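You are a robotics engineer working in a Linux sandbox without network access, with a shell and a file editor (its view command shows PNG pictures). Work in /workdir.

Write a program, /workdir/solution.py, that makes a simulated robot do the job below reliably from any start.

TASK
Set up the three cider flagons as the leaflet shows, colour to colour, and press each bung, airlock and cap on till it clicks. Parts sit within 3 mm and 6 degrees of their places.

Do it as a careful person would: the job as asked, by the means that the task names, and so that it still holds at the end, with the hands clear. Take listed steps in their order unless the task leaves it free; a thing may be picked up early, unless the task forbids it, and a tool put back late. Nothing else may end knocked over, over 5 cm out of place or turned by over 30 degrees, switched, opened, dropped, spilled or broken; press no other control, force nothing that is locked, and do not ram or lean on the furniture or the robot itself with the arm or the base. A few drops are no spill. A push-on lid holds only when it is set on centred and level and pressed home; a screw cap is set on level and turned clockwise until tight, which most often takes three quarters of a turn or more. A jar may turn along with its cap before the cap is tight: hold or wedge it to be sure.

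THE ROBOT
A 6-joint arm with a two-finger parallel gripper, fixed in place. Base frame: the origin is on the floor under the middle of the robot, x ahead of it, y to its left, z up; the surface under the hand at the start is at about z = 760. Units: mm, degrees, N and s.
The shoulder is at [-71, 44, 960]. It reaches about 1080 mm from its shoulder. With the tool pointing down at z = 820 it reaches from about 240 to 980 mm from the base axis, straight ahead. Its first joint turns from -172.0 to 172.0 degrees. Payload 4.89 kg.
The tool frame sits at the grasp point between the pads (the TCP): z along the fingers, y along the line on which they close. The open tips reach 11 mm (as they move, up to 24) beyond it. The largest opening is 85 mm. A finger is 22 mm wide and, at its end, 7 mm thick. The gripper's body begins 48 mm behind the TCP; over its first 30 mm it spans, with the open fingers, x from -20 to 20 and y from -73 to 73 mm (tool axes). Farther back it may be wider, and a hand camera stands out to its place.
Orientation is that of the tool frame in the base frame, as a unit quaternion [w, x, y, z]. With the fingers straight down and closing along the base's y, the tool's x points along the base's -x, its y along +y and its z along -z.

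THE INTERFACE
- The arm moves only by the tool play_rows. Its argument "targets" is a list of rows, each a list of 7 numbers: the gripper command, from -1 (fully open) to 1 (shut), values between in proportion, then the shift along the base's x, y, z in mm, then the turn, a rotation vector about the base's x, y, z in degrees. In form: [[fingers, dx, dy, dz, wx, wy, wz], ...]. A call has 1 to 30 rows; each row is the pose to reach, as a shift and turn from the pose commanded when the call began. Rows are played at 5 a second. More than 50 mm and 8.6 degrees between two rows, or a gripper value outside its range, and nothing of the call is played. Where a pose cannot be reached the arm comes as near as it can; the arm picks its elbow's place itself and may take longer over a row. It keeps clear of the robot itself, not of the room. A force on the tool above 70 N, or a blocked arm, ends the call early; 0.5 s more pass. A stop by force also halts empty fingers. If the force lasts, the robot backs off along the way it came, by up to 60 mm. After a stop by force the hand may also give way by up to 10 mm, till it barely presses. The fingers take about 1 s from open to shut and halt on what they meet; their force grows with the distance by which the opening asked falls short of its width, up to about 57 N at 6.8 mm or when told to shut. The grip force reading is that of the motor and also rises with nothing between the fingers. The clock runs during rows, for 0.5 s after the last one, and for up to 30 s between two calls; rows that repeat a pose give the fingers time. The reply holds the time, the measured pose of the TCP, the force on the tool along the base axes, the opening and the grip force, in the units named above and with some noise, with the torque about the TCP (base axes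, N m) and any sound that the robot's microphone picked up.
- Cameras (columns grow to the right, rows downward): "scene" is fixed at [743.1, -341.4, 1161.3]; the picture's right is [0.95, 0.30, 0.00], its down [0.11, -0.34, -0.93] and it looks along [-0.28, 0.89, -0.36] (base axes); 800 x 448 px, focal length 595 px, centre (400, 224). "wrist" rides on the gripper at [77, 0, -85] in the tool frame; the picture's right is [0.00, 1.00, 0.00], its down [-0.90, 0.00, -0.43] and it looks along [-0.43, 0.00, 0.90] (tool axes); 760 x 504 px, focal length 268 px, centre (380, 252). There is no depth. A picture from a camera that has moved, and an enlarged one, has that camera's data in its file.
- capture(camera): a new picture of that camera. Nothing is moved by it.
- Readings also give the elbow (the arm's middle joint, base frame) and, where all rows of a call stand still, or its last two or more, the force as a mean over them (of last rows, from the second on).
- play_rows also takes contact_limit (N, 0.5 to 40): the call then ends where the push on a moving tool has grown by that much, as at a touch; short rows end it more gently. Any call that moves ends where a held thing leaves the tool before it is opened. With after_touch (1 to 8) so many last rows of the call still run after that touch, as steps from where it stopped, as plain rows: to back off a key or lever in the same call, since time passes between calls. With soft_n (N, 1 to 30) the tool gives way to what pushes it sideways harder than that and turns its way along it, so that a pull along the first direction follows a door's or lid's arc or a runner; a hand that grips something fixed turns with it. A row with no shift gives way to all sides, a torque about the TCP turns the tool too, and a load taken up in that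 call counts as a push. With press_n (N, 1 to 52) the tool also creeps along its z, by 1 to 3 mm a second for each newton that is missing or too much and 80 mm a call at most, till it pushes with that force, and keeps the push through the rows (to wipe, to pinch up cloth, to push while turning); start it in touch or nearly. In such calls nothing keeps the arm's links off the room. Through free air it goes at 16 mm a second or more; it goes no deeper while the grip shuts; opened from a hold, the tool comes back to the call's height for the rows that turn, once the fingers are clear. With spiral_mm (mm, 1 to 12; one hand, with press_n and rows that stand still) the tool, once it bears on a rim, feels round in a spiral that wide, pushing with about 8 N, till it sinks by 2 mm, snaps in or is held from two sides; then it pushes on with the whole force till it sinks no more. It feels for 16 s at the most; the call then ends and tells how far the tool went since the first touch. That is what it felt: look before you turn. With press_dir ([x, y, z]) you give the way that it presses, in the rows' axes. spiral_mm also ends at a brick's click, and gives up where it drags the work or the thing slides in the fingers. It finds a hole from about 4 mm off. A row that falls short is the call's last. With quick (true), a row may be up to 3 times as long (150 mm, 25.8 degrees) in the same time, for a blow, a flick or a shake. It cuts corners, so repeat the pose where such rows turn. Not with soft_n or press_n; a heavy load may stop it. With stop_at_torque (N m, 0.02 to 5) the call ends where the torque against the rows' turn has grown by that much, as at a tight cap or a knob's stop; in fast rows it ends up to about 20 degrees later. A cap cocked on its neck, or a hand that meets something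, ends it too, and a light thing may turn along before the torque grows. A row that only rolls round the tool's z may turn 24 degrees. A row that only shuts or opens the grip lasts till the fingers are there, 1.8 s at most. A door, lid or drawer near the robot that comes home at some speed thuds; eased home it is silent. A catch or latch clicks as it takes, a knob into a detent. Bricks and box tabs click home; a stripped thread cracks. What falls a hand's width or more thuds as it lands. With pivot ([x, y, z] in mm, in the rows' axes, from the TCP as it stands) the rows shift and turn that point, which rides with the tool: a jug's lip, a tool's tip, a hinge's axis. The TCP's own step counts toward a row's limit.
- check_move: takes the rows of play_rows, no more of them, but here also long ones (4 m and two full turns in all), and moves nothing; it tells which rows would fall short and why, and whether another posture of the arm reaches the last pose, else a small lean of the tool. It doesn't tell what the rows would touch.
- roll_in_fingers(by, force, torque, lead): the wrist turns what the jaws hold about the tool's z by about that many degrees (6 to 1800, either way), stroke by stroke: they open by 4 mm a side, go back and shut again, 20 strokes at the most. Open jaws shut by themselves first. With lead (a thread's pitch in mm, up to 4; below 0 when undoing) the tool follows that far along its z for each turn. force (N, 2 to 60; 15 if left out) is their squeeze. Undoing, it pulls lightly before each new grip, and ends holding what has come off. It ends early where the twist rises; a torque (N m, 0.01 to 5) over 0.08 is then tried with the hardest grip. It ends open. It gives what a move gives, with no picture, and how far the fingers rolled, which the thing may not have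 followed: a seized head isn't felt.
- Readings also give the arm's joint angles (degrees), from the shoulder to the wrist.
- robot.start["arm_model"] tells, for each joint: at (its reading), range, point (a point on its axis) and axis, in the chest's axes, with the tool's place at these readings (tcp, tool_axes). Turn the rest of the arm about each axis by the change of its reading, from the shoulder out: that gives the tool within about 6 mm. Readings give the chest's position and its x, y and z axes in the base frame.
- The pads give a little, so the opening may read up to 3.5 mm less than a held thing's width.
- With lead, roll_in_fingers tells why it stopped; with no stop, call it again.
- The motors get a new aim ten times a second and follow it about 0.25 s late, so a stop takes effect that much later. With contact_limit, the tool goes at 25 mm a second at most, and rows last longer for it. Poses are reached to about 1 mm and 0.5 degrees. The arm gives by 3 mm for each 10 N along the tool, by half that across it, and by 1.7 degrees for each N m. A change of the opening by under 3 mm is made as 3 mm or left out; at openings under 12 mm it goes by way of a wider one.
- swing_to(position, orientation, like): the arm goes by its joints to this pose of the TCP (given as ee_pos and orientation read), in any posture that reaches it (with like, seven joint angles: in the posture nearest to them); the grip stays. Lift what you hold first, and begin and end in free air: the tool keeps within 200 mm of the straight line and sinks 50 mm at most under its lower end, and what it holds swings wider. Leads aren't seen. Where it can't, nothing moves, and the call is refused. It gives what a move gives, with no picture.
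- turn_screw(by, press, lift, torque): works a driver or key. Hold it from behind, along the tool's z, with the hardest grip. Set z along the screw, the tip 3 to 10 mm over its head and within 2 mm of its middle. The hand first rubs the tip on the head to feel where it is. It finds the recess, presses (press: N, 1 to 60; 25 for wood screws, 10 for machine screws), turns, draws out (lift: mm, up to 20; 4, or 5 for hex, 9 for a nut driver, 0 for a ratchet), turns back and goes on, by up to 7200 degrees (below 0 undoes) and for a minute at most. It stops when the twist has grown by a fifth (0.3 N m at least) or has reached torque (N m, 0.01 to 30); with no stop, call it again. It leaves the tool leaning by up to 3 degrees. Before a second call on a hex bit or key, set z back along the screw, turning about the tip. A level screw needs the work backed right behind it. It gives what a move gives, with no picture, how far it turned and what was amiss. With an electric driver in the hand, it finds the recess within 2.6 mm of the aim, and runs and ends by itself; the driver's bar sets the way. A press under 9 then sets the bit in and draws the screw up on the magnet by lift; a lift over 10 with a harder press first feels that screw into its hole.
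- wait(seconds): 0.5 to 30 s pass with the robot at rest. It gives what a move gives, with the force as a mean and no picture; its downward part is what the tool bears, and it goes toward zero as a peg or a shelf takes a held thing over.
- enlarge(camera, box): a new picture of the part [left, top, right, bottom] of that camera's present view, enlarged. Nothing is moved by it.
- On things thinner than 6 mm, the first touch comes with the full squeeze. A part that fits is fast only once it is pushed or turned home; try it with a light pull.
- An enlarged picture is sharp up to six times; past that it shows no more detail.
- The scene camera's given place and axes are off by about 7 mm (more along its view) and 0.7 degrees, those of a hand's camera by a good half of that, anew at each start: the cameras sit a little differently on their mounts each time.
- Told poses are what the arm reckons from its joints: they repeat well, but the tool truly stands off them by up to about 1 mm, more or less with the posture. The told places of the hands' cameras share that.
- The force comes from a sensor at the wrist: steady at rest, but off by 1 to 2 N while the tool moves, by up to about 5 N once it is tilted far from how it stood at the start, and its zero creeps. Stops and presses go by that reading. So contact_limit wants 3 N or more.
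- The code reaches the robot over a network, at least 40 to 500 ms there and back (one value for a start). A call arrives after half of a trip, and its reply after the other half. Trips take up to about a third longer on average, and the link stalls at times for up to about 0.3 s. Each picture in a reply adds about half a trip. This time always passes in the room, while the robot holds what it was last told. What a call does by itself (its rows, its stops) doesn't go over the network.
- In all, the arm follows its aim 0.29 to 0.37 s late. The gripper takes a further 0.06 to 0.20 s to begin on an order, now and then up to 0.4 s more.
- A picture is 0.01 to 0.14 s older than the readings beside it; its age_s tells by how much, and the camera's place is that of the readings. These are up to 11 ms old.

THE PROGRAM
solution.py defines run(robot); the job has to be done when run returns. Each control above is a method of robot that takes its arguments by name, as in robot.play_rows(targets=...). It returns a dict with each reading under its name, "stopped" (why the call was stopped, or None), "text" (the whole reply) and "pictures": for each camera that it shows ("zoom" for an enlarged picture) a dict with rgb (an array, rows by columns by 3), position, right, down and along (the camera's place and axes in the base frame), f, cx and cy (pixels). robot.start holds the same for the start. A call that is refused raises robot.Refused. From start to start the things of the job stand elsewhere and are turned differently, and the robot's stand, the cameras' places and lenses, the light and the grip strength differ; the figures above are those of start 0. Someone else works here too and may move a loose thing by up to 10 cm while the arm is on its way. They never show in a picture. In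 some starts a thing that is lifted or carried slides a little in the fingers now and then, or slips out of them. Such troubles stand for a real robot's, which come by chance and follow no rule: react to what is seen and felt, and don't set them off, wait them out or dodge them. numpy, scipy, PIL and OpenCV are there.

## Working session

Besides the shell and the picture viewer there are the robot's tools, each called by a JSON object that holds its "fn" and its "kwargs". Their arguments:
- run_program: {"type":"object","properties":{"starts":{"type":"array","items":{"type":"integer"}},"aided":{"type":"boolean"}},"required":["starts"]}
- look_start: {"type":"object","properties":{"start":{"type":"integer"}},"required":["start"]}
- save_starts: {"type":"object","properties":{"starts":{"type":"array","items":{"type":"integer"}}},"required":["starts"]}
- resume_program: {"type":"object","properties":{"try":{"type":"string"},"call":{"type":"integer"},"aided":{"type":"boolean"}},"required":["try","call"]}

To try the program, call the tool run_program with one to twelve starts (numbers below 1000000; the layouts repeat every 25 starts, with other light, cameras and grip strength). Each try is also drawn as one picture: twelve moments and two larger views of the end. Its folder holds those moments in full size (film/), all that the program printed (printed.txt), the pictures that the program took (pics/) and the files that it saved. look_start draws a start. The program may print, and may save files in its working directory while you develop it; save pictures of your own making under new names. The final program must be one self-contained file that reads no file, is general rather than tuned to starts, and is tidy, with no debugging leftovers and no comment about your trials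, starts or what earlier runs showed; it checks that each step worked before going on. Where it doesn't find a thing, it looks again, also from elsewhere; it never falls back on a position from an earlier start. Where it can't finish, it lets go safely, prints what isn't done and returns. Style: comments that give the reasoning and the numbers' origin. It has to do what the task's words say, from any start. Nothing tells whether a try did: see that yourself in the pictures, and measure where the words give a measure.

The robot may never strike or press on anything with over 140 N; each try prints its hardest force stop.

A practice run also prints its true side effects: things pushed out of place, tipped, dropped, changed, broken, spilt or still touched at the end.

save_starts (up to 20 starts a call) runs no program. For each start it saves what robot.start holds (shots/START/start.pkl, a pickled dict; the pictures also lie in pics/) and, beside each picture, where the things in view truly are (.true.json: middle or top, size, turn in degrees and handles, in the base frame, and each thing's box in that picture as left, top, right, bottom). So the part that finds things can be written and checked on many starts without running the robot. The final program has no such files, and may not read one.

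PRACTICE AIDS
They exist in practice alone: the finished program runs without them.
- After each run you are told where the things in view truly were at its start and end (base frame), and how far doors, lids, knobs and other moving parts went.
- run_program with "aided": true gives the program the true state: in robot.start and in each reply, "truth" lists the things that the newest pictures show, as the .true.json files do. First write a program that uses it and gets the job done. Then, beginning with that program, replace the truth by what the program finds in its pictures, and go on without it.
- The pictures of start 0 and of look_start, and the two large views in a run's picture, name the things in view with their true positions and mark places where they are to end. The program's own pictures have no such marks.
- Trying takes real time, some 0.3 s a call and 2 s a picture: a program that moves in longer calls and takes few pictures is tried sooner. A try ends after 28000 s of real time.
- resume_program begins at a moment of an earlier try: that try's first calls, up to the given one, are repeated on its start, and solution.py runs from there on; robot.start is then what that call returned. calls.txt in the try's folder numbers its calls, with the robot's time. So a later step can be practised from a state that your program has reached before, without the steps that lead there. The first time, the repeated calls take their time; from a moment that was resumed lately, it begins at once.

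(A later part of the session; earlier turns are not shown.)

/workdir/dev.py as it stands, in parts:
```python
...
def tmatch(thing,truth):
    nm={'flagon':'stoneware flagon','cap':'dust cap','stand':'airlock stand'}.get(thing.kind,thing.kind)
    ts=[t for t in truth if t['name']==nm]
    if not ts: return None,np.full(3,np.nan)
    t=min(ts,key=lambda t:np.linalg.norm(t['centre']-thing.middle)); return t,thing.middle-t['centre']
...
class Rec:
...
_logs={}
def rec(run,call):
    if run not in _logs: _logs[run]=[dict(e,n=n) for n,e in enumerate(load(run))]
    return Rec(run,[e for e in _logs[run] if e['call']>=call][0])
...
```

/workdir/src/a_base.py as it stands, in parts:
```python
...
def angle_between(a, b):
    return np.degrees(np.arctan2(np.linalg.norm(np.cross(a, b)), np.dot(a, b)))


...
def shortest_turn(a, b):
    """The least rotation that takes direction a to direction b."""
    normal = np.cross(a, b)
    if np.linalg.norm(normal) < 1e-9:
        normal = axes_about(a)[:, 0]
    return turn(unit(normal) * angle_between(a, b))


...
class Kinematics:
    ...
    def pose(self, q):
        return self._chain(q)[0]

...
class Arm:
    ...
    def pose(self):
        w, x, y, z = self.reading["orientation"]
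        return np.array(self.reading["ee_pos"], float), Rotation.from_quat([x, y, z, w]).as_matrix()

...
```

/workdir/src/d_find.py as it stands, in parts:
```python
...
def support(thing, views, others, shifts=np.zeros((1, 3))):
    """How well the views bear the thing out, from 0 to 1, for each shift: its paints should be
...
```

{"fn": "resume_program", "kwargs": {"try": "011_start3", "call": 335, "aided": true}}

```text
start 3: the program ran to its end; ended at 782 s after 63 calls; force stops 0; side effects: none; picture: runs/014_start3/film.png
truly, at the start (base frame, mm): stoneware flagon middle [502.0, 720.0, 807.0], turned -4.0 degrees; stoneware flagon middle [594.0, 844.0, 807.0], turned -130.0 degrees; stoneware flagon middle [324.0, 557.0, 807.0], turned -1.0 degrees; bung middle [745.0, 295.0, 753.0], turned -57.0 degrees; airlock middle [592.0, 376.0, 756.0], turned -177.0 degrees; dust cap middle [689.0, 340.0, 746.0], turned -11.0 degrees; bung middle [400.0, 473.0, 753.0], turned -47.0 degrees; airlock middle [451.0, 489.0, 756.0], turned -151.0 degrees; dust cap middle [894.0, 309.0, 746.0], turned -173.0 degrees; bung middle [782.0, 552.0, 753.0], turned 7.0 degrees; airlock middle [613.0, 417.0, 756.0], turned -142.0 degrees; dust cap middle [680.0, 206.0, 746.0], turned -178.0 degrees; apple middle [105.0, 630.0, 792.0], turned 130.0 degrees; apple middle [169.0, 694.0, 791.0], turned -145.0 degrees; quince middle [258.0, 774.0, 801.0], turned 44.0 degrees
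truly, at the end (base frame, mm): stoneware flagon middle [577.0, 638.0, 813.0], turned -45.0 degrees; stoneware flagon middle [647.0, 559.0, 819.0], turned -41.0 degrees; stoneware flagon middle [730.0, 485.0, 813.0], turned -43.0 degrees; bung middle [747.0, 296.0, 753.0], turned -54.0 degrees; airlock middle [592.0, 376.0, 756.0], turned -177.0 degrees; dust cap middle [689.0, 340.0, 746.0], turned -11.0 degrees; bung middle [400.0, 473.0, 753.0], turned -47.0 degrees; airlock middle [451.0, 489.0, 756.0], turned -151.0 degrees; dust cap middle [894.0, 309.0, 746.0], turned -173.0 degrees; bung middle [730.0, 485.0, 881.0], turned -37.0 degrees; airlock middle [613.0, 417.0, 756.0], turned -142.0 degrees; dust cap middle [680.0, 206.0, 746.0], turned -178.0 degrees; cheese mould middle [841.0, 231.0, 771.0], turned -45.0 degrees; airlock stand middle [815.0, 413.0, 755.0], turned -45.0 degrees; cheese mould middle [884.0, 139.0, 771.0], turned -45.0 degrees; curd middle [964.0, 247.0, 769.0], turned -45.0 degrees
0.15, 0.96, 6.98] gap 28.3 10.8 stopped in row 4: it sank and bears again, or is h []
[26.3, 51.5, 0.0, 49.6, 99.8, 89.0, -154.0]
elbow: [355.0, 154.1, 1225.0]
joints allow a turn about the tool's z of: [320.0, -20.0]
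the tool went since the first touch: [-5.5, -0.5, -12.6]
chest position: [-0.2, 0.0, 960.0]
chest axes: [[1.0, 0.0, 0.0], [0.0, 1.0, 0.0], [0.0, 0.0, 1.0]]
stopped in row 4: it sank and bears again, or is held from two sides; the commanded pose is now the measured one
bung [727.0, 483.0, 887.0] 23
bung [727.0, 483.0, 887.0] 23
press z 917.0 cmd 898.9 F [-7.1, -2.7, 33.2] gap 0.0 39.4  ['heard: snap']
bung [747.0, 296.0, 753.0] 0
ask 33 z 778.6 cmd 778.5 F [-0.34, 0.31, -0.17] gap 33.1 0.0  []
   later z 778.6 cmd 778.5 F [-0.36, 0.34, -0.16] gap 33.1 0.1  []
ask 30 z 778.6 cmd 778.5 F [-0.34, 0.3, -0.16] gap 30.5 0.7  []
   later z 778.6 cmd 778.5 F [-0.37, 0.36, -0.18] gap 30.5 1.0  []
ask 27 z 778.9 cmd 778.5 F [-0.27, 0.38, 0.27] gap 28.1 6.5  []
   later z 778.9 cmd 778.5 F [-0.14, 0.45, 0.62] gap 28.1 6.1  []
ask 24 z 779.0 cmd 778.5 F [-0.26, 0.34, 0.28] gap 26.4 11.0  []
   later z 779.0 cmd 778.5 F [-0.38, 0.31, 0.27] gap 26.4 11.0  []
ask 21 z 779.1 cmd 778.5 F [-0.77, 0.23, 1.98] gap 24.5 18.5  []
   later z 779.1 cmd 778.5 F [-0.85, 0.27, 2.5] gap 24.5 18.9  []
ask 18 z 779.3 cmd 778.5 F [-0.84, 0.21, 2.48] gap 22.8 26.1  []
   later z 779.3 cmd 778.5 F [-0.8, 0.29, 2.46] gap 22.8 26.4  []
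bung [747.0, 296.0, 753.0] 0
lift z 798.5 cmd 798.5 F [-0.56, 0.58, -0.04] gap 22.8 26.0  []
bung [747.0, 296.0, 772.0] 0
bung [747.0, 296.0, 753.0] 0
ask 33 z 775.0 cmd 775.0 F [-0.84, 0.17, -0.23] gap 32.9 0.0  []
   later z 775.0 cmd 775.0 F [-0.84, 0.21, -0.21] gap 32.9 0.0  []
ask 30 z 775.0 cmd 775.0 F [-0.81, 0.21, -0.18] gap 30.5 1.3  []
   later z 775.0 cmd 775.0 F [-0.81, 0.26, -0.14] gap 30.5 1.5  []
ask 27 z 775.2 cmd 775.0 F [-0.87, 0.25, 0.25] gap 28.1 6.9  []
   later z 775.2 cmd 775.0 F [-0.88, 0.21, 0.46] gap 28.1 6.4  []
ask 24 z 775.3 cmd 775.0 F [-0.86, 0.2, 0.23] gap 26.4 11.0  []
   later z 775.3 cmd 775.0 F [-0.96, 0.15, 0.16] gap 26.4 11.0  []
ask 21 z 775.4 cmd 775.0 F [-0.97, 0.12, 0.14] gap 24.5 18.5  []
   later z 775.4 cmd 775.0 F [-0.97, 0.12, 0.18] gap 24.5 18.6  []
ask 18 z 775.4 cmd 775.0 F [-1.33, 0.02, 1.89] gap 23.3 24.2  []
   later z 775.4 cmd 775.0 F [-1.35, 0.02, 2.27] gap 23.3 24.4  []
bung [747.0, 296.0, 753.0] 0
lift z 795.2 cmd 795.0 F [-0.38, 0.76, -0.46] gap 23.3 23.6  []
bung [747.0, 296.0, 773.0] 0
```

```bash
cd /workdir; for d in runs/009_start*; do echo $d $(stat -c '%y' $d/solution.py $d/pics/000_scene.png $d/log.pkl $d/film.png | cut -c12-19) $(tail -1 $d/calls.txt); done; python - <<'E'
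import os,glob
fs=sorted(glob.glob('runs/011_start3/pics/*.png'),key=os.path.getmtime); t=[os.path.getmtime(f) for f in fs]
print(t[-1]-t[0], os.path.getmtime('runs/011_start3/film.png')-t[-1])
E
sed -n 1,66p runs/011_start3/calls.txt | awk '{printf "%s:%s%s ",$1,$2,substr($4,1,1)}'
```

```text
runs/009_start12 21:53:02 00:00:00 21:53:29 00:00:00 14 27.0 s capture
runs/009_start13 21:53:44 00:00:00 21:54:09 00:00:00 14 28.6 s capture
runs/009_start14 21:53:02 00:00:00 21:53:33 00:00:00 15 33.1 s capture
runs/009_start15 21:53:25 00:00:00 21:53:50 00:00:00 14 23.8 s capture
runs/009_start16 21:53:02 00:00:00 21:53:34 00:00:00 15 32.6 s capture
runs/009_start17 21:53:21 00:00:00 21:53:50 00:00:00 15 29.3 s capture
runs/009_start18 21:53:25 00:00:00 21:53:52 00:00:00 14 26.8 s capture
runs/009_start19 21:53:48 00:00:00 21:54:09 00:00:00 14 23.7 s capture
runs/009_start20 21:53:48 00:00:00 21:54:12 00:00:00 14 26.4 s capture
runs/009_start21 21:53:22 00:00:00 21:53:47 00:00:00 14 23.8 s capture
runs/009_start22 21:52:59 00:00:00 21:53:25 00:00:00 14 28.1 s capture
runs/009_start23 21:53:45 00:00:00 21:54:15 00:00:00 16 34.4 s capture
0.0 0.0
1:1.8p 2:7.1p 3:7.2c 4:12.6p 5:12.7c 6:17.9p 7:18.0c 8:23.1p 9:26.7p 10:26.8c 11:31.1p 12:31.3c 13:35.7p 14:35.8c 15:39.9p 16:40.0c 17:61.6p 18:63.0p 19:63.1c 20:68.2p 21:70.2p 22:70.3c 23:75.1p 24:75.2c 25:80.5p 26:83.9p 27:84.0c 28:97.4p 29:97.5c 30:97.7e 31:103.0p 32:103.1c 33:103.3e 34:107.4p 35:107.5e 36:109.8p 37:114.7p 38:119.5p 39:121.8p 40:122.0e 41:123.3p 42:126.1p 43:128.1p 44:129.5p 45:131.7p 46:131.8e 47:135.8p 48:135.9e 49:138.2p 50:139.4p 51:140.6p 52:141.8p 53:145.2p 54:147.0p 55:148.6p 56:152.2p 57:152.4c 58:152.6e 59:157.6p 60:157.8c 61:157.9e 62:162.6p 63:162.7e 64:168.1p 65:168.2c 66:168.4e 
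```

```bash
cd /workdir; cat > t6.py <<'E'
from dev import *
run='011_start3'; rec(run,1); L=_logs[run]
for i,e in enumerate(L[:-3]):
    if not e['zoom'] and L[i+1]['zoom'] and not L[i+2]['zoom'] and L[i+3]['zoom'] and e['held'] is None:
        a,b=Rec(run,L[i+1]),Rec(run,L[i+3]); vs=[a.view,b.view]; out=[]
        for fr in (STANDING,LOOSE):
            p=a.about.at(a.about.pose); p.freedom=fr
            if fr is STANDING: p.pose=(p.pose[0],shortest_turn(p.axis,UP)@p.pose[1])
            m=fit([p],vs,a.others,reaches=(8,5,3,2))[0]; t,er=tmatch(p,b.truth)
            out.append('m %.2f s %.2f tilt %2.0f err %s'%(m,support(p,vs,a.others)[0],angle_between(p.axis,UP),er.round(1)))
        print(a.call,p,t['tilt'],' | '.join(out))
E
python t6.py | head -24
```

```text
Traceback (most recent call last):
  File "/workdir/t6.py", line 2, in <module>
    run='011_start3'; rec(run,1); L=_logs[run]
                                    ^^^^^
NameError: name '_logs' is not defined
```

```bash
cd /workdir; sed -i 's/_logs/logs_/g' dev.py t6.py; python t6.py | head -24
```

```text
30 red flagon 0 m 0.94 s 0.84 tilt  0 err [-0.6  0.5  0.2] | m 0.94 s 0.84 tilt  0 err [-0.6  0.4 -0. ]
58 red flagon 0 m 0.94 s 0.85 tilt  0 err [-0.4  0.3  0.2] | m 0.94 s 0.83 tilt  0 err [-0.3  0.5 -0.5]
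66 yellow flagon 0 m 0.95 s 0.87 tilt  0 err [-1.3  0.1  0.2] | m 0.95 s 0.87 tilt  0 err [-1.4  0.1  0.1]
100 yellow flagon 0 m 0.91 s 0.82 tilt  0 err [-0.   0.1  0.3] | m 0.91 s 0.83 tilt  0 err [0.1 0.1 0.2]
149 yellow flagon 12 m 0.43 s 0.63 tilt  0 err [-3.3 -1.6  3.1] | m 0.94 s 0.85 tilt 12 err [-0.3  0.5 -0.5]
163 blue flagon 0 m 0.87 s 0.79 tilt  0 err [-0.7  1.2  0.2] | m 0.87 s 0.79 tilt  0 err [-0.7  1.3  0.2]
192 blue flagon 0 m 0.84 s 0.71 tilt  0 err [-0.1  0.3  0.7] | m 0.84 s 0.71 tilt  0 err [-0.1  0.5  0.1]
200 yellow flagon 12 m 0.41 s 0.54 tilt  0 err [-1.7  0.  -6.8] | m 0.91 s 0.85 tilt 12 err [-0.5  0.6 -0.4]
220 yellow flagon 10 m 0.38 s 0.58 tilt  0 err [-1.2 -0.3 -5.8] | m 0.93 s 0.85 tilt 10 err [-0.7  0.6  0.4]
237 yellow flagon 10 m 0.38 s 0.58 tilt  0 err [-1.4 -0.  -5.8] | m 0.94 s 0.84 tilt 10 err [-0.8  0.9  0.4]
252 yellow flagon 10 m 0.35 s 0.60 tilt  0 err [-1.5 -0.1 -5.8] | m 0.93 s 0.84 tilt 10 err [-0.8  0.7  0.2]
267 red bung 0 m 0.96 s 0.87 tilt  0 err [-0.3  0.7 -0.3] | m 0.97 s 0.88 tilt  3 err [-0.5  0.9 -0.3]
282 red bung 0 m 0.97 s 0.88 tilt  0 err [-0.5  0.6 -0.3] | m 0.97 s 0.88 tilt  2 err [-0.6  0.4 -0.4]
296 red bung 0 m 0.97 s 0.88 tilt  0 err [-0.4  1.  -0.3] | m 0.97 s 0.88 tilt  2 err [-0.6  0.9 -0.1]
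311 blue bung 0 m 0.91 s 0.77 tilt  0 err [-0.2  1.4 -0.3] | m 0.91 s 0.76 tilt  1 err [-0.3  1.4 -0.4]
363 blue bung 180 m 0.39 s 0.43 tilt  0 err [ 3.3 -3.3 -3.1] | m 0.90 s 0.75 tilt 11 err [ -0.5   3.3 -12.7]
410 blue bung 152 m 0.34 s 0.29 tilt  0 err [  7.4  61.2 -88. ] | m 0.85 s 0.60 tilt  1 err [ 13.7  63.3 -98. ]
413 blue bung 152 m 0.86 s 0.62 tilt  0 err [  8.1  60.  -78. ] | m 0.88 s 0.64 tilt  3 err [ 10.2  60.5 -81.1]
416 blue bung 141 m 0.89 s 0.65 tilt  0 err [ -9.1  94.2 -51.1] | m 0.88 s 0.67 tilt  9 err [ -8.7  94.6 -51.8]
419 blue bung 141 m 0.89 s 0.67 tilt  0 err [ -9.   95.  -50.1] | m 0.90 s 0.70 tilt  7 err [ -7.8  92.6 -46.7]
422 blue bung 152 m 0.86 s 0.67 tilt  0 err [ 14.2  62.7 -87.6] | m 0.88 s 0.67 tilt 11 err [ 14.3  62.4 -87.5]
425 blue bung 152 m 0.80 s 0.47 tilt  0 err [128.2  -6.3 -79.6] | m 0.75 s 0.43 tilt  9 err [128.1  -6.5 -79.5]
428 yellow flagon 10 m 0.35 s 0.58 tilt  0 err [-2.2  1.1 -5.8] | m 0.90 s 0.81 tilt 10 err [-0.5  0.6  0. ]
455 blue bung 0 m 0.76 s 0.60 tilt  0 err [-17.  190.2 115.1] | m 0.88 s 0.64 tilt 12 err [-17.9 188.6 117.4]
```

```bash
cd /workdir; ls; cat build.sh; wc -l src/*; cat src/a_base.py
```

```text
__pycache__
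build.sh
dev.py
dims.py
found.pkl
mont.py
mount0.npy
old
pics
runs
shots
solution.py
src
start0
t.py
t2.py
t3.py
t4.py
t5.py
t6.py
tools.py
v
#!/bin/bash
cd /workdir; cat src/[a-h]_*.py > solution.py; [ "$1" = dev ] && cat src/z_debug.py >> solution.py; python -m py_compile solution.py; wc -l solution.py
  250 src/a_base.py
  154 src/b_shapes.py
  255 src/c_see.py
  265 src/d_find.py
  281 src/e_plan.py
  242 src/f_bench.py
  335 src/g_job.py
   60 src/z_debug.py
 1842 total
from collections import Counter
from copy import copy
from functools import cache
from itertools import combinations, islice, permutations, product, takewhile
from typing import NamedTuple

import cv2
import numpy as np
from scipy import ndimage
from scipy.spatial import ConvexHull
from scipy.spatial.transform import Rotation

# ------------------------------------------------------------------------------------------
# Small geometry. Lengths are mm, angles degrees, forces N. A pose is a pair (point, axes).
# ------------------------------------------------------------------------------------------

UP = np.array([0.0, 0.0, 1.0])


class Trouble(Exception):
    """A step did not work; the message says what was seen or felt."""


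def unit(v):
    return np.asarray(v, float) / np.linalg.norm(v)


def turn(rotvec):
    return Rotation.from_rotvec(np.asarray(rotvec, float), degrees=True).as_matrix()


def rotvec(matrix):
    return Rotation.from_matrix(matrix).as_rotvec(degrees=True)


def heading(degrees):
    return np.array([np.cos(np.radians(degrees)), np.sin(np.radians(degrees)), 0.0])


def heading_of(v):
    return np.degrees(np.arctan2(v[1], v[0]))


def wrap(degrees):
    return (degrees + 180.0) % 360.0 - 180.0


def angle_between(a, b):
    return np.degrees(np.arctan2(np.linalg.norm(np.cross(a, b)), np.dot(a, b)))


def axes_about(axis):
    """Right-handed axes (as columns) whose third is the given direction."""
    first = unit(np.cross(axis, UP if abs(axis[2]) < 0.9 else [0.0, 1.0, 0.0]))
    return np.column_stack([first, np.cross(axis, first), axis])


def shortest_turn(a, b):
    """The least rotation that takes direction a to direction b."""
    normal = np.cross(a, b)
    if np.linalg.norm(normal) < 1e-9:
        normal = axes_about(a)[:, 0]
    return turn(unit(normal) * angle_between(a, b))


def tool_down(yaw, lean=0.0):
    """Tool axes with the fingers down and the camera looking toward the heading `yaw`.
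    A positive lean tips the hand toward that heading, which raises the camera."""
    return turn(UP * yaw) @ np.diag([-1.0, 1.0, -1.0]) @ turn([0.0, lean, 0.0])


def between(a, b, share):
    """The pose that share of the straight way from pose a to pose b."""
    return a[0] + share * (b[0] - a[0]), turn(share * rotvec(b[1] @ a[1].T)) @ a[1]


def shifted(pose, by):
    return pose[0] + by, pose[1]


def compose(outer, inner):
    return outer[0] + outer[1] @ inner[0], outer[1] @ inner[1]


def inverse(pose):
    return -pose[1].T @ pose[0], pose[1].T


# ------------------------------------------------------------------------------------------
# The arm
# ------------------------------------------------------------------------------------------

FULL_GAP = 85.0


def tip_reach(gap):
    """How far the fingertips stand out beyond the TCP: each finger swings on a 57 mm link,
    which gives the 11 mm (open) to 24 mm (nearly shut) of the gripper's description."""
    return 24.4 - 57.0 + np.sqrt(57.0 ** 2 - (gap / 2 - 5.4) ** 2)


class Kinematics:
    """Closed-form kinematics from robot.start["arm_model"], for planning only. All motion stays
    in the posture of the start (elbow up, wrist not flipped), so no singular pose is crossed."""

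    def __init__(self, start):
        model = start["arm_model"]
        real = [0, 1, 3, 4, 5, 6]                      # the model's third joint is a dummy
        points = np.array(model["point"])[real] + start["chest position"]
        side = np.array(model["axis"][1])
        in_plane = points - np.outer((points - points[0]) @ side, side)
        self.base = points[0]
        self.upper = np.linalg.norm(in_plane[2] - in_plane[1])
        self.fore = np.linalg.norm(in_plane[3] - in_plane[2])
        self.side_shoulder, self.side_fore, _, self.side_wrist = (points[1:5] - points[0]) @ side
        along, out = np.array(model["axis"][6]), -np.array(model["axis"][5])
        self.wrist = (points[5] - points[4]) @ out
        self.hand = (np.add(model["tcp"], start["chest position"]) - points[4]) @ along
        self.limits = np.array(model["range"])[real]
        # Stay 4 degrees inside the stops, 12 short of the stretched elbow and 18 from the
        # wrist's singular poses: near these, small steps of the tool need large ones of the joints.
        self.limits += [4.0, -4.0]
        self.limits[2, 0] = max(self.limits[2, 0], 12.0)
        self.limits[4] = [18.0, 162.0]

    def joints(self, pose, slack=0.0):
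        """The six joint angles for a tool pose, or None where it is out of reach."""
        point, axes = pose
        along = axes[:, 2]
        centre = point - self.hand * along - self.base
        radius = np.hypot(centre[0], centre[1])
        if radius < self.side_wrist + 60:
            return None
        q1 = wrap(heading_of(centre) - np.degrees(np.arcsin(self.side_wrist / radius)))
        ahead = heading(q1)
        side = np.array([-ahead[1], ahead[0], 0.0])
        out = np.cross(along, side)
        q5 = np.degrees(np.arctan2(np.linalg.norm(out), along @ side))
        out /= np.linalg.norm(out) + 1e-12
        wrist = centre - self.wrist * out
        r, z = wrist @ ahead, wrist[2]
        cosine = (r * r + z * z - self.upper ** 2 - self.fore ** 2) / (2 * self.upper * self.fore)
        if abs(cosine) > 1:
            return None
        bend = np.arccos(cosine)
        q2 = np.degrees(np.arctan2(r, z) - np.arctan2(self.fore * np.sin(bend),
                                                      self.upper + self.fore * cosine))
        q3 = np.degrees(bend)
        q4 = q2 + q3 + np.degrees(np.arctan2(out[2], out @ ahead))
        q6 = np.degrees(np.arctan2(axes[:, 0] @ np.cross(out, along), -axes[:, 0] @ out))
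        q = np.array([q1, q2, q3, q4, q5, q6])
        inside = np.all(q >= self.limits[:, 0] - slack) and np.all(q <= self.limits[:, 1] + slack)
        return q if inside else None

    def _chain(self, q):
        s, c = np.sin(np.radians(q)), np.cos(np.radians(q))
        ahead, side = np.array([c[0], s[0], 0.0]), np.array([-s[0], c[0], 0.0])
        fore, rise = np.radians(q[1] + q[2]), np.radians(q[3] - q[1] - q[2])
        elbow = self.base + self.upper * (s[1] * ahead + c[1] * UP)
        wrist = elbow + self.fore * (np.sin(fore) * ahead + np.cos(fore) * UP)
        out = np.cos(rise) * ahead + np.sin(rise) * UP
        along = c[4] * side - s[4] * np.cross(out, side)
        centre = wrist + self.side_wrist * side + self.wrist * out
        x = -c[5] * out + s[5] * np.cross(out, along)
        pose = centre + self.hand * along, np.column_stack([x, np.cross(along, x), along])
        return pose, side, elbow, wrist, out, centre

    def pose(self, q):
        return self._chain(q)[0]

    def balls(self, q):
        """The arm behind the gripper as balls (centres, radii), after the housings' outlines."""
        pose, side, elbow, wrist, out, centre = self._chain(q)
        along, bend = pose[1][:, 2], wrist + self.side_wrist * side
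        links = [(self.base + self.side_shoulder * side, elbow + self.side_shoulder * side, 62, 7),
                 (elbow - 10 * side, elbow + (self.side_shoulder + 25) * side, 68, 4),
                 (elbow + self.side_fore * side, wrist + self.side_fore * side, 48, 10),
                 (wrist - 25 * side, bend, 50, 5),
                 (bend - 30 * out, centre, 50, 5),
                 (centre - 30 * along, centre + 80 * along, 48, 5)]
        centres = np.vstack([np.linspace(a, b, n) for a, b, _, n in links])
        return centres, np.concatenate([np.full(n, float(r)) for _, _, r, n in links])


class Arm:
    """Absolute moves on top of play_rows, which counts from the pose last commanded."""

    def __init__(self, robot):
        self.robot = robot
        self.kinematics = Kinematics(robot.start)
        self.reading = robot.start
        self.aim = self.pose
        self.opening = FULL_GAP
        self.heard = []

    @property
    def pose(self):
        w, x, y, z = self.reading["orientation"]
        return np.array(self.reading["ee_pos"], float), Rotation.from_quat([x, y, z, w]).as_matrix()

    @property
    def gap(self):
        return self.reading["finger_gap"]

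    @property
    def force(self):
        return np.array(self.reading.get("mean force") or self.reading["force"], float)

    def _take(self, reading):
        self.reading = reading
        self.heard += [line[6:].strip() for line in reading["text"].splitlines()
                       if line.startswith("heard:")]

    def follow(self, poses, step=45.0, rest=0, **options):
        """Goes straight from pose to pose, `step` mm and 8 degrees a row at most, and stands
        still for `rest` rows. Returns why it was stopped, or None."""
        rows, last = [], self.aim
        for pose in poses:
            count = int(np.ceil(max(np.linalg.norm(pose[0] - last[0]) / step,
                                    np.linalg.norm(rotvec(pose[1] @ last[1].T)) / 8.0, 1e-6)))
            rows += [between(last, pose, (i + 1) / count) for i in range(count)]
            last = pose
        rows += [last] * rest
        fingers = float(np.clip(1 - 2 * self.opening / FULL_GAP, -1, 1))
        while rows:
            # 20 rows keep a call's turn under 180 degrees; the still rows stay with the last call.
            count = 20 if len(rows) > 20 + rest else len(rows)
            part, rows = rows[:count], rows[count:]
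            targets = [[fingers, *(p - self.aim[0]).tolist(), *rotvec(r @ self.aim[1].T).tolist()]
                       for p, r in part]
            self._take(self.robot.play_rows(targets=targets, **options))
            if self.reading["stopped"]:
                self.aim = self.pose                   # a stop makes the pose reached the aim
                return self.reading["stopped"]
            self.aim = part[-1]
        return None

    def rest(self, rows=3):
        return self.follow([], rest=rows)

    def open_to(self, opening):
        self.opening = float(np.clip(opening, 0, FULL_GAP))
        self.rest(3)

    def home_in(self, pose):
        """Takes out the millimetre or so by which the arm misses its aim."""
        for _ in range(3):
            miss = pose[0] - self.pose[0]
            if np.linalg.norm(miss[:2]) > 0.25:
                self.follow([shifted(self.aim, miss)], rest=1)
```

```bash
cd /workdir; cat src/b_shapes.py src/c_see.py
```

```text
# ------------------------------------------------------------------------------------------
# Shapes. Each thing is a few convex pieces with a paint. The same pieces are matched to the
# pictures and used to keep the hand clear. The sizes were measured in enlarged pictures.
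# ------------------------------------------------------------------------------------------

COLOURS = ("red", "yellow", "blue")
KINDS = ("flagon", "bung", "airlock", "cap")           # in the leaflet's order

# Turned parts, as (paint, [(height above the lower end, radius), ...]); "own" is the set's colour.
PROFILES = {
    "flagon": [("stone", [(0, 38), (4, 42), (73, 42)]),
               ("own", [(73, 42), (85, 42), (91.3, 39), (115, 17)]),
               ("own", [(115, 17), (135, 17)])],
    "bung": [("own", [(0, 8.5), (2, 10), (13, 10)]),
             ("own", [(13, 15.5), (26, 15.5)])],
    "airlock": [("own", [(0, 3), (3, 4.5), (22, 4.5)]),
                ("own", [(22, 10), (27, 16), (34, 16)]),
                ("white", [(34, 16), (70, 16)])],               # the clear cup looks pale
    "cap": [("own", [(0, 20), (12, 20), (13, 19)])],
}
LENGTH = {kind: pieces[-1][1][-1][0] for kind, pieces in PROFILES.items()}
RADIUS = {kind: max(r for _, rings in pieces for _, r in rings) for kind, pieces in PROFILES.items()}

# The tray's own axes: x along the wells, y away from the ledge with the colour labels.
TRAY_TOP, WELL_FLOOR, WELL_RADIUS, WELL_PITCH = 20.0, 6.0, 43.0, 108.0

# The height of each part's lower end above the mat when it is home, and when it just meets
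# what takes it. The plug and the stem go in all the way, the cap down to its 2 mm thick top.
SEATED = {"flagon": WELL_FLOOR, "bung": 128.0, "airlock": 132.0, "cap": 191.0}
MOUTH = {"flagon": TRAY_TOP, "bung": 141.0, "airlock": 154.0, "cap": 202.0}


class Piece:
    def __init__(self, paint, points):
        self.paint = paint
        self.points = np.array(points, float)
        self.hull = ConvexHull(self.points)
        self.faces = np.unique(self.hull.equations.round(4), axis=0)

    def entry(self, origin, rays):
        """At what multiple of each ray it enters the piece; inf for a miss."""
        room = -origin @ self.faces[:, :3].T - self.faces[:, 3]
        rate = rays @ self.faces[:, :3].T + 1e-9
        crossing = room / rate
        enter = np.where(rate < 0, crossing, 0.0).max(axis=1)
        leave = np.where(rate > 0, crossing, np.inf).min(axis=1)
        return np.where(enter < leave, enter, np.inf)

    def skin(self, spacing):
        """Points all over the surface, about `spacing` apart, with all corners among them."""
        points = []
        for a, b, c in self.points[self.hull.simplices]:
            n = int(2 * max(np.linalg.norm(e) for e in (b - a, c - b, a - c)) / spacing) + 1
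            i, j = np.triu_indices(n + 1)
            points.append(a + np.outer(i, b - a) / n + np.outer(n - j, c - a) / n)
        points = np.vstack(points)
        _, first = np.unique(np.round(points / spacing), axis=0, return_index=True)
        return np.vstack([self.points[self.hull.vertices], points[first]])


def turned(paint, rings, at=(0.0, 0.0), sides=36):
    rim = np.array([heading(360 * i / sides) for i in range(sides)])
    return Piece(paint, np.vstack([r * rim + [*at, s] for s, r in rings]))


def block(paint, xs, ys, zs):
    return Piece(paint, [(x, y, z) for x in xs for y in ys for z in zs])


SHAPES = {kind: [turned(*piece) for piece in pieces] for kind, pieces in PROFILES.items()}
SHAPES["tray"] = [block("wood", (-165, 165), (-58, 58), (0, TRAY_TOP)),
                  block("wood", (-165, 165), (-80, -58), (0, 6))]
SHAPES["stand"] = [block("wood", (-21, 21), (-80, 80), (0, 7))] + [
    turned("wood", [(7, 13), (30, 13)], at=(0, y), sides=16) for y in (-55, 0, 55)]
# The leaflet is a board that leans back on a strut; its origin is the middle of its foot line.
SHAPES["leaflet"] = [Piece("white", [(x, y, z) for x in (-210, 210)
                                     for y, z in ((0, 6), (3, 0), (152, 265), (156, 263))]),
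                     Piece("strut", [(x, y, z) for x in (-210, 210)
                                     for y, z in ((3, 0), (156, 263), (193, 0))])]
SHAPES["label"] = [block("own", (-34, 34), (-8.5, 8.5), (0, 0.2))]


@cache
def stack_shape(count):
    """A flagon with the parts that are home on it: the first `count` kinds."""
    return [Piece(piece.paint, piece.points + UP * (SEATED[kind] - WELL_FLOOR))
            for kind in KINDS[:count] for piece in SHAPES[kind]]


@cache
def hand_shape(gap):
    """The gripper in the tool's axes, after its description and its pictures."""
    half, tip = gap / 2, tip_reach(gap)
    pieces = []
    for side in (-1, 1):
        outlines = [(11, [(half, tip), (half + 7, tip), (half, tip - 7), (half + 7, tip - 7)]),
                    (11, [(half, tip - 6.5), (half + 14.5, tip - 6.5),
                          (half, tip - 37.5), (half + 14.5, tip - 37.5)]),
                    (14, [(half + 2, tip - 30), (half + 16, tip - 30), (half + 31, tip - 43),
                          (half + 31, tip - 56), (half + 1, tip - 50)]),
                    (20, [(half + 1, tip - 38), (half + 14, tip - 38), (half + 31, tip - 50),
                          (70, -73), (70, -95), (8, -95)])]
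        pieces += [Piece("hand", [(x, side * y, z) for x in (-width, width) for y, z in outline])
                   for width, outline in outlines]
    return pieces + [block("hand", (-20, 20), (-30, 30), (-80, -48)),           # palm
                     turned("hand", [(-165, 39), (-78, 39)], sides=12),         # body
                     block("hand", (-53, -31), (-14, 14), (-122, -83)),         # cable box
                     block("camera", (30, 97), (-15, 15), (-125, -84))]         # camera on its bracket


# How freely a thing may move in a fit: the spread of its shifts (mm) and turns (degrees).
STANDING = np.array([30.0, 30.0, 0.0, 0.0, 0.0, 10.0])
LOOSE = np.array([20.0, 20.0, 6.0, 10.0, 10.0, 10.0])
IN_FINGERS = np.array([2.0, 0.5, 2.0, 0.5, 3.0, 0.5])       # in the tool's axes


class Thing:
    """A shape at a pose. A part's point is the middle of its lower end, its third axis points
    to its upper end, and a flagon's first axis points through the middle of its label."""

    def __init__(self, kind, colour, pose, pieces=None):
        self.kind, self.colour, self.pose = kind, colour, pose
        self.pieces = pieces or SHAPES[kind]
        self.freedom = STANDING
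        corners = np.vstack([piece.points for piece in self.pieces])
        self.local_middle = (corners.min(axis=0) + corners.max(axis=0)) / 2
        self.size = np.linalg.norm(corners - self.local_middle, axis=1).max()

    def __str__(self):
        return f"{self.colour} {self.kind}" if self.colour else self.kind

    @property
    def axis(self):
        return self.pose[1][:, 2]

    @property
    def middle(self):
        return self.world(self.local_middle)

    def at(self, pose):
        other = copy(self)
        other.pose = pose
        return other

    def world(self, local):
        return self.pose[0] + np.asarray(local, float) @ self.pose[1].T

    def local(self, world):
        return (world - self.pose[0]) @ self.pose[1]

    def paint(self, piece):
        return self.colour if piece.paint == "own" else piece.paint


# ------------------------------------------------------------------------------------------
# Pictures
# ------------------------------------------------------------------------------------------


def ramp(x, low, high):
    return np.clip((x - low) / (high - low), 0.0, 1.0)


def log_colour(rgb):
    """Logarithms turn shading and colour cast into mere offsets; the 4 damps noise in the dark."""
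    return np.log(np.asarray(rgb, np.float32) + 4.0)


def greenish(logs):
    red, green, blue = np.moveaxis(logs, -1, 0)
    return (green - red > 0.08) & (green > blue) & (green > np.log(44.0))


# How surely a pixel has each paint, from a = log(red/green), b = log(blue/green) and the log of
# its brightness, all counted from the green mat's. Each ramp lies between what the paint shows
# under glare and what the nearest other paint shows. Typical (a, b, brightness): red (1.1, 0, 0.6),
# yellow (0.4, -0.9, 0.9), blue (-0.2, 0.5, 0.4), wood (0.5, -0.4, 0.3), white (0.2, 0.2, 0.7).
PAINTS = {
    "red": lambda a, b, v: np.minimum(ramp(a, 0.4, 0.7), ramp(a + b, 0.4, 0.7)),
    "yellow": lambda a, b, v: np.minimum(ramp(0.5 * v - 2 * a - b, -0.12, 0.15), ramp(a, 0.1, 0.3))
    * ramp(-b, 0.15, 0.35),
    "blue": lambda a, b, v: np.minimum(ramp(b - a, 0.2, 0.5), ramp(b, 0.15, 0.35)),
    "wood": lambda a, b, v: np.minimum(ramp(a - b, 0.2, 0.55), ramp(a + b, 0.65, 0.45)),
    "white": lambda a, b, v: ramp(v, 0.05, 0.35) * ramp(np.hypot(a - 0.2, b - 0.17), 0.24, 0.12),
    "mat": lambda a, b, v: ramp(np.hypot(a, b), 0.22, 0.1) * ramp(v, 0.5, 0.35) * ramp(v, -1.3, -0.9),
}


class Camera:
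    """What all pictures of one camera share: the mat's colour, and how far the camera truly
    sits off its told place (a shift and a turn in its own axes)."""

    def __init__(self):
        self.mount = np.zeros(6)
        self.mat = None

    def learn_mat(self, pictures):
        logs = np.vstack([log_colour(rgb)[::3, ::3].reshape(-1, 3) for rgb in pictures])
        logs = logs[greenish(logs)]
        if len(logs) < 300:
            raise Trouble("the green work mat is not in view")
        self.mat = np.median(logs, axis=0)


class View:
    def __init__(self, picture, camera, hand=None):
        self.camera, self.hand = camera, hand
        self.rgb = np.asarray(picture["rgb"], np.uint8)
        self.told = (np.array(picture["position"], float),
                     np.column_stack([picture["right"], picture["down"], picture["along"]]))
        self.f, self.centre = picture["f"], np.array([picture["cx"], picture["cy"]], float)
        self.size = np.array(self.rgb.shape[1::-1])
        self.maps = {}

    @property
    def pose(self):
        return compose(self.told, (self.camera.mount[:3], turn(self.camera.mount[3:])))

    def project(self, points):
        origin, axes = self.pose
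        seen = (np.asarray(points) - origin) @ axes
        depth = seen[..., 2]
        return self.centre + self.f * seen[..., :2] / np.maximum(depth, 1.0)[..., None], depth

    def rays(self, pixels):
        """Directions through pixels, scaled to a depth of 1."""
        flat = (np.asarray(pixels, float) - self.centre) / self.f
        return np.concatenate([flat, np.ones_like(flat[..., :1])], axis=-1) @ self.pose[1].T

    def on_level(self, pixels, z):
        origin, rays = self.pose[0], self.rays(pixels)
        return origin + rays * ((z - origin[2]) / rays[..., 2:])

    def map(self, name):
        """One paint's share in each pixel, or "clear": where the hand does not hide the room."""
        if name not in self.maps:
            if name == "clear":
                self.maps[name] = self._clear_of_hand()
            else:
                logs = log_colour(cv2.GaussianBlur(self.rgb, (0, 0), 0.6)) - self.camera.mat
                red, green, blue = np.moveaxis(logs, -1, 0)
                share = PAINTS[name](red - green, blue - green, logs.max(axis=-1))
                self.maps[name] = share.astype(np.float32)
        return self.maps[name]

    def _clear_of_hand(self):
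        step = 4
        pixels = step * (np.moveaxis(np.indices(self.size // step).T, 2, 2) + 0.5)
        hidden = np.zeros(pixels.shape[:2], bool)
        if self.hand:
            origin = self.hand.local(self.pose[0])
            rays = self.rays(pixels.reshape(-1, 2)) @ self.hand.pose[1]
            for piece in self.hand.pieces:
                if piece.paint == "hand":
                    hidden |= np.isfinite(piece.entry(origin, rays)).reshape(hidden.shape)
        # A rim of 0.6 degrees allows for the camera's mount.
        hidden = ndimage.binary_dilation(hidden, iterations=int(self.f * 0.01 / step) + 1)
        return cv2.resize(np.float32(~hidden), self.size, interpolation=cv2.INTER_NEAREST)

    def sample(self, image, pixels):
        """The image (or the map of that name) between its pixels; 0 outside it."""
        image = self.map(image) if isinstance(image, str) else image
        grid = np.float32(pixels - 0.5).reshape(-1, 2)
        width = 1000
        padded = np.resize(grid, (len(grid) // width + 1, width, 2))
        values = cv2.remap(image, padded, None, cv2.INTER_LINEAR)
        return values.reshape(-1, *image.shape[2:])[:len(grid)].reshape(pixels.shape[:-1] + image.shape[2:])

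    def hidden(self, points, things):
        """Which points lie behind one of the things, by more than a millimetre."""
        origin = self.pose[0]
        lengths = np.linalg.norm(points - origin, axis=1)
        return self.first_hit((points - origin) / lengths[:, None], things) < lengths - 1.0

    def first_hit(self, directions, things, paint=None):
        """How far along each unit direction the first piece (of that paint) is met."""
        origin, distance = self.pose[0], np.full(len(directions), np.inf)
        for thing in things:
            near = np.linalg.norm(np.cross(directions, thing.middle - origin), axis=1) < thing.size
            for piece in thing.pieces if near.any() else ():
                if paint in (None, thing.paint(piece)):
                    met = piece.entry(thing.local(origin), directions[near] @ thing.pose[1])
                    distance[near] = np.minimum(distance[near], met)
        return distance


def outline(view, thing, others=(), count=48):
    """Where the thing's paints should end in a view, one entry to a paint and piece:
    (paint, points in the room, their pixels, outward normals, mm to a pixel)."""
    found = []
    for piece in thing.pieces:
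        paint, corners = thing.paint(piece), thing.world(piece.points)
        pixels, depth = view.project(corners)
        if paint not in PAINTS or depth.min() < 20:
            continue
        order = cv2.convexHull(np.float32(pixels), returnPoints=False)[:, 0]
        order = np.append(order, order[0])
        sides = np.diff(pixels[order], axis=0)
        lengths = np.linalg.norm(sides, axis=1)
        run = np.append(0.0, np.cumsum(lengths))
        number = int(np.clip(run[-1] / 2, 8, count))
        marks = (np.arange(number) + 0.5) * run[-1] / number
        side = np.searchsorted(run, marks) - 1
        share = ((marks - run[side]) / lengths[side])[:, None]
        points = (1 - share) * corners[order[side]] + share * corners[order[side + 1]]
        normals = sides[side, ::-1] * [1, -1] / lengths[side, None]
        pixels, depth = view.project(points)
        scale = depth / view.f
        # No edge shows where something stands in front, or where the same paint goes on behind.
        beside = view.rays(pixels + normals * np.maximum(1.5, 0.8 / scale)[:, None])
        beside /= np.linalg.norm(beside, axis=1, keepdims=True)
        company = [thing, *others]
        keep = (view.sample("clear", pixels) > 0.99) & np.isinf(view.first_hit(beside, company, paint))
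        keep &= view.first_hit(beside, company) > np.linalg.norm(points - view.pose[0], axis=1) - 6.0
        if keep.any():
            found.append((paint, points[keep], pixels[keep], normals[keep], scale[keep]))
    return found


def find_edges(view, paint, pixels, normals, reach, fade):
    """How many pixels along each normal the paint ends, within `reach` pixels, and where such an
    end was found at all. Gloss mirrors the room near an outline, so the paint may fade `fade`
    pixels early; the edge itself is where the colour changes most."""
    step = max(0.8, reach / 10)
    half, back = int(np.ceil(reach / step)), int(fade / step)
    offsets = step * np.arange(-half - 3 - back, half + 4)
    line = pixels[:, None] + offsets[:, None] * normals[:, None]
    share, colours = view.sample(paint, line), view.sample(view.rgb, line).astype(float)

    def windows(values, length):
        return np.lib.stride_tricks.sliding_window_view(values, length, axis=1)

    inside = windows(share, back + 2).max(axis=2)[:, :2 * half + 1]
    outside = windows(share[:, back + 5:], 2).mean(axis=2)
    logs = windows(log_colour(colours[:, back:]), 7)
    change = logs @ np.array([0.2, 0.4, 0.4, 0, -0.4, -0.4, -0.2])
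    change = np.linalg.norm(change - 0.6 * change.mean(axis=2, keepdims=True), axis=2)
    strength = change * inside * (1 - 0.8 * outside)
    strength *= windows(view.sample("clear", line[:, back:]), 7).min(axis=2) > 0.99
    offsets = offsets[back + 3:-3]
    best = np.argmax(strength * (1 - 0.4 * np.abs(offsets) / reach), axis=1)
    rows = np.arange(len(best))
    # The blur mixes the two colours evenly about the true edge, which places it between pixels.
    colours = colours[rows[:, None], back + best[:, None] + np.arange(7)]
    inner, outer = colours[:, :1], colours[:, -1:]
    mix = np.sum((colours - outer) * (inner - outer), axis=2) / (np.sum((inner - outer) ** 2, axis=2) + 1)
    offset = offsets[best] + step * (np.clip(mix, 0, 1).sum(axis=1) - 3.5)
    return offset, (strength[rows, best] > 0.08) & ((inside - outside)[rows, best] > 0.25)


def fade_of(thing):
    """How far inside its outline a thing's colour shows for sure: glaze mirrors more than plastic."""
    return 5.0 if thing.kind == "flagon" else 2.0


# The spread of the hand camera's mount, as described (mm, degrees), and of the table's level.
MOUNT_AND_LEVEL = np.array([4.0, 4.0, 4.0, 0.4, 0.4, 0.4, 20.0])


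def fit(things, views, others=(), reaches=(8, 5, 3, 2, 1.5), calibrate=False, axes=np.eye(3)):
    """Moves things, within their freedom along `axes`, till their outlines lie on the edges in
    the views; these are sought within each of the `reaches` (mm) in turn. With `calibrate` the
    camera's mount and the table's level are found as well. Returns the share of each thing's
    visible outline that was matched."""
    camera, size = views[0].camera, 6 * len(things) + 7
    spread = np.concatenate([thing.freedom for thing in things] + [MOUNT_AND_LEVEL * calibrate])
    moved = np.zeros(size)                             # so far, in units of the spread
    moved[-7:-1] = camera.mount / MOUNT_AND_LEVEL[:6] * calibrate
    for reach in reaches:
        rows, errors, sigmas = [np.zeros((0, size))], [[]], [[]]
        matched, total = np.zeros(len(things)), np.full(len(things), 4.0)
        for view, (index, thing) in product(views, enumerate(things)):
            origin, eye = view.pose
            rest = [other for other in (*things, *others) if other is not thing]
            for paint, points, pixels, normals, scale in outline(view, thing, rest):
                offset, ok = find_edges(view, paint, pixels, normals, max(reach / scale.mean(), 1.5),
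                                        fade_of(thing) / scale.mean())
                sigma = np.maximum(0.35 * scale, 0.3)  # a third of a pixel, or the shapes' own error
                matched[index] += np.sum(ok & (np.abs(offset) * scale < 3 * sigma))
                total[index] += len(ok)
                # The way in which each point has to move to shift its edge by 1 mm.
                slope = -np.sum(normals * (pixels - view.centre), axis=1) / view.f
                way = np.column_stack([normals, slope]) @ eye.T
                row = np.zeros((len(ok), size))
                row[:, 6 * index:6 * index + 6] = np.hstack(
                    [way @ axes, np.radians(np.cross(points - thing.middle, way)) @ axes])
                row[:, -7:] = np.hstack(
                    [-way @ eye, -np.radians(np.cross(points - origin, way)) @ eye, way[:, 2:]])
                rows.append(row[ok])
                errors.append((offset * scale)[ok])
                sigmas.append(sigma[ok])
        rows, errors, sigmas = np.vstack(rows) * spread, np.concatenate(errors), np.concatenate(sigmas)
        step = np.zeros(size)
        for width in (reach, reach / 2, reach / 4, reach / 8):       # ever stricter with outliers
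            misfit = (errors - rows @ step) / np.maximum(width, 2 * sigmas)
            # Neighbouring edge points err alike: eight of them count as one.
            weighted = rows.T / (8 * sigmas ** 2 * (1 + misfit ** 2) ** 2)
            step = np.linalg.solve(weighted @ rows + np.eye(size), weighted @ errors - moved)
        moved += step
        step *= spread
        camera.mount += step[-7:-1]
        for index, thing in enumerate(things):
            shift, spin = step[6 * index:6 * index + 6].reshape(2, 3) @ axes.T
            pivot, spin = thing.middle, turn(spin)
            thing.pose = (pivot + spin @ (thing.pose[0] - pivot) + shift + UP * step[-1],
                          spin @ thing.pose[1])
    return matched / total
```

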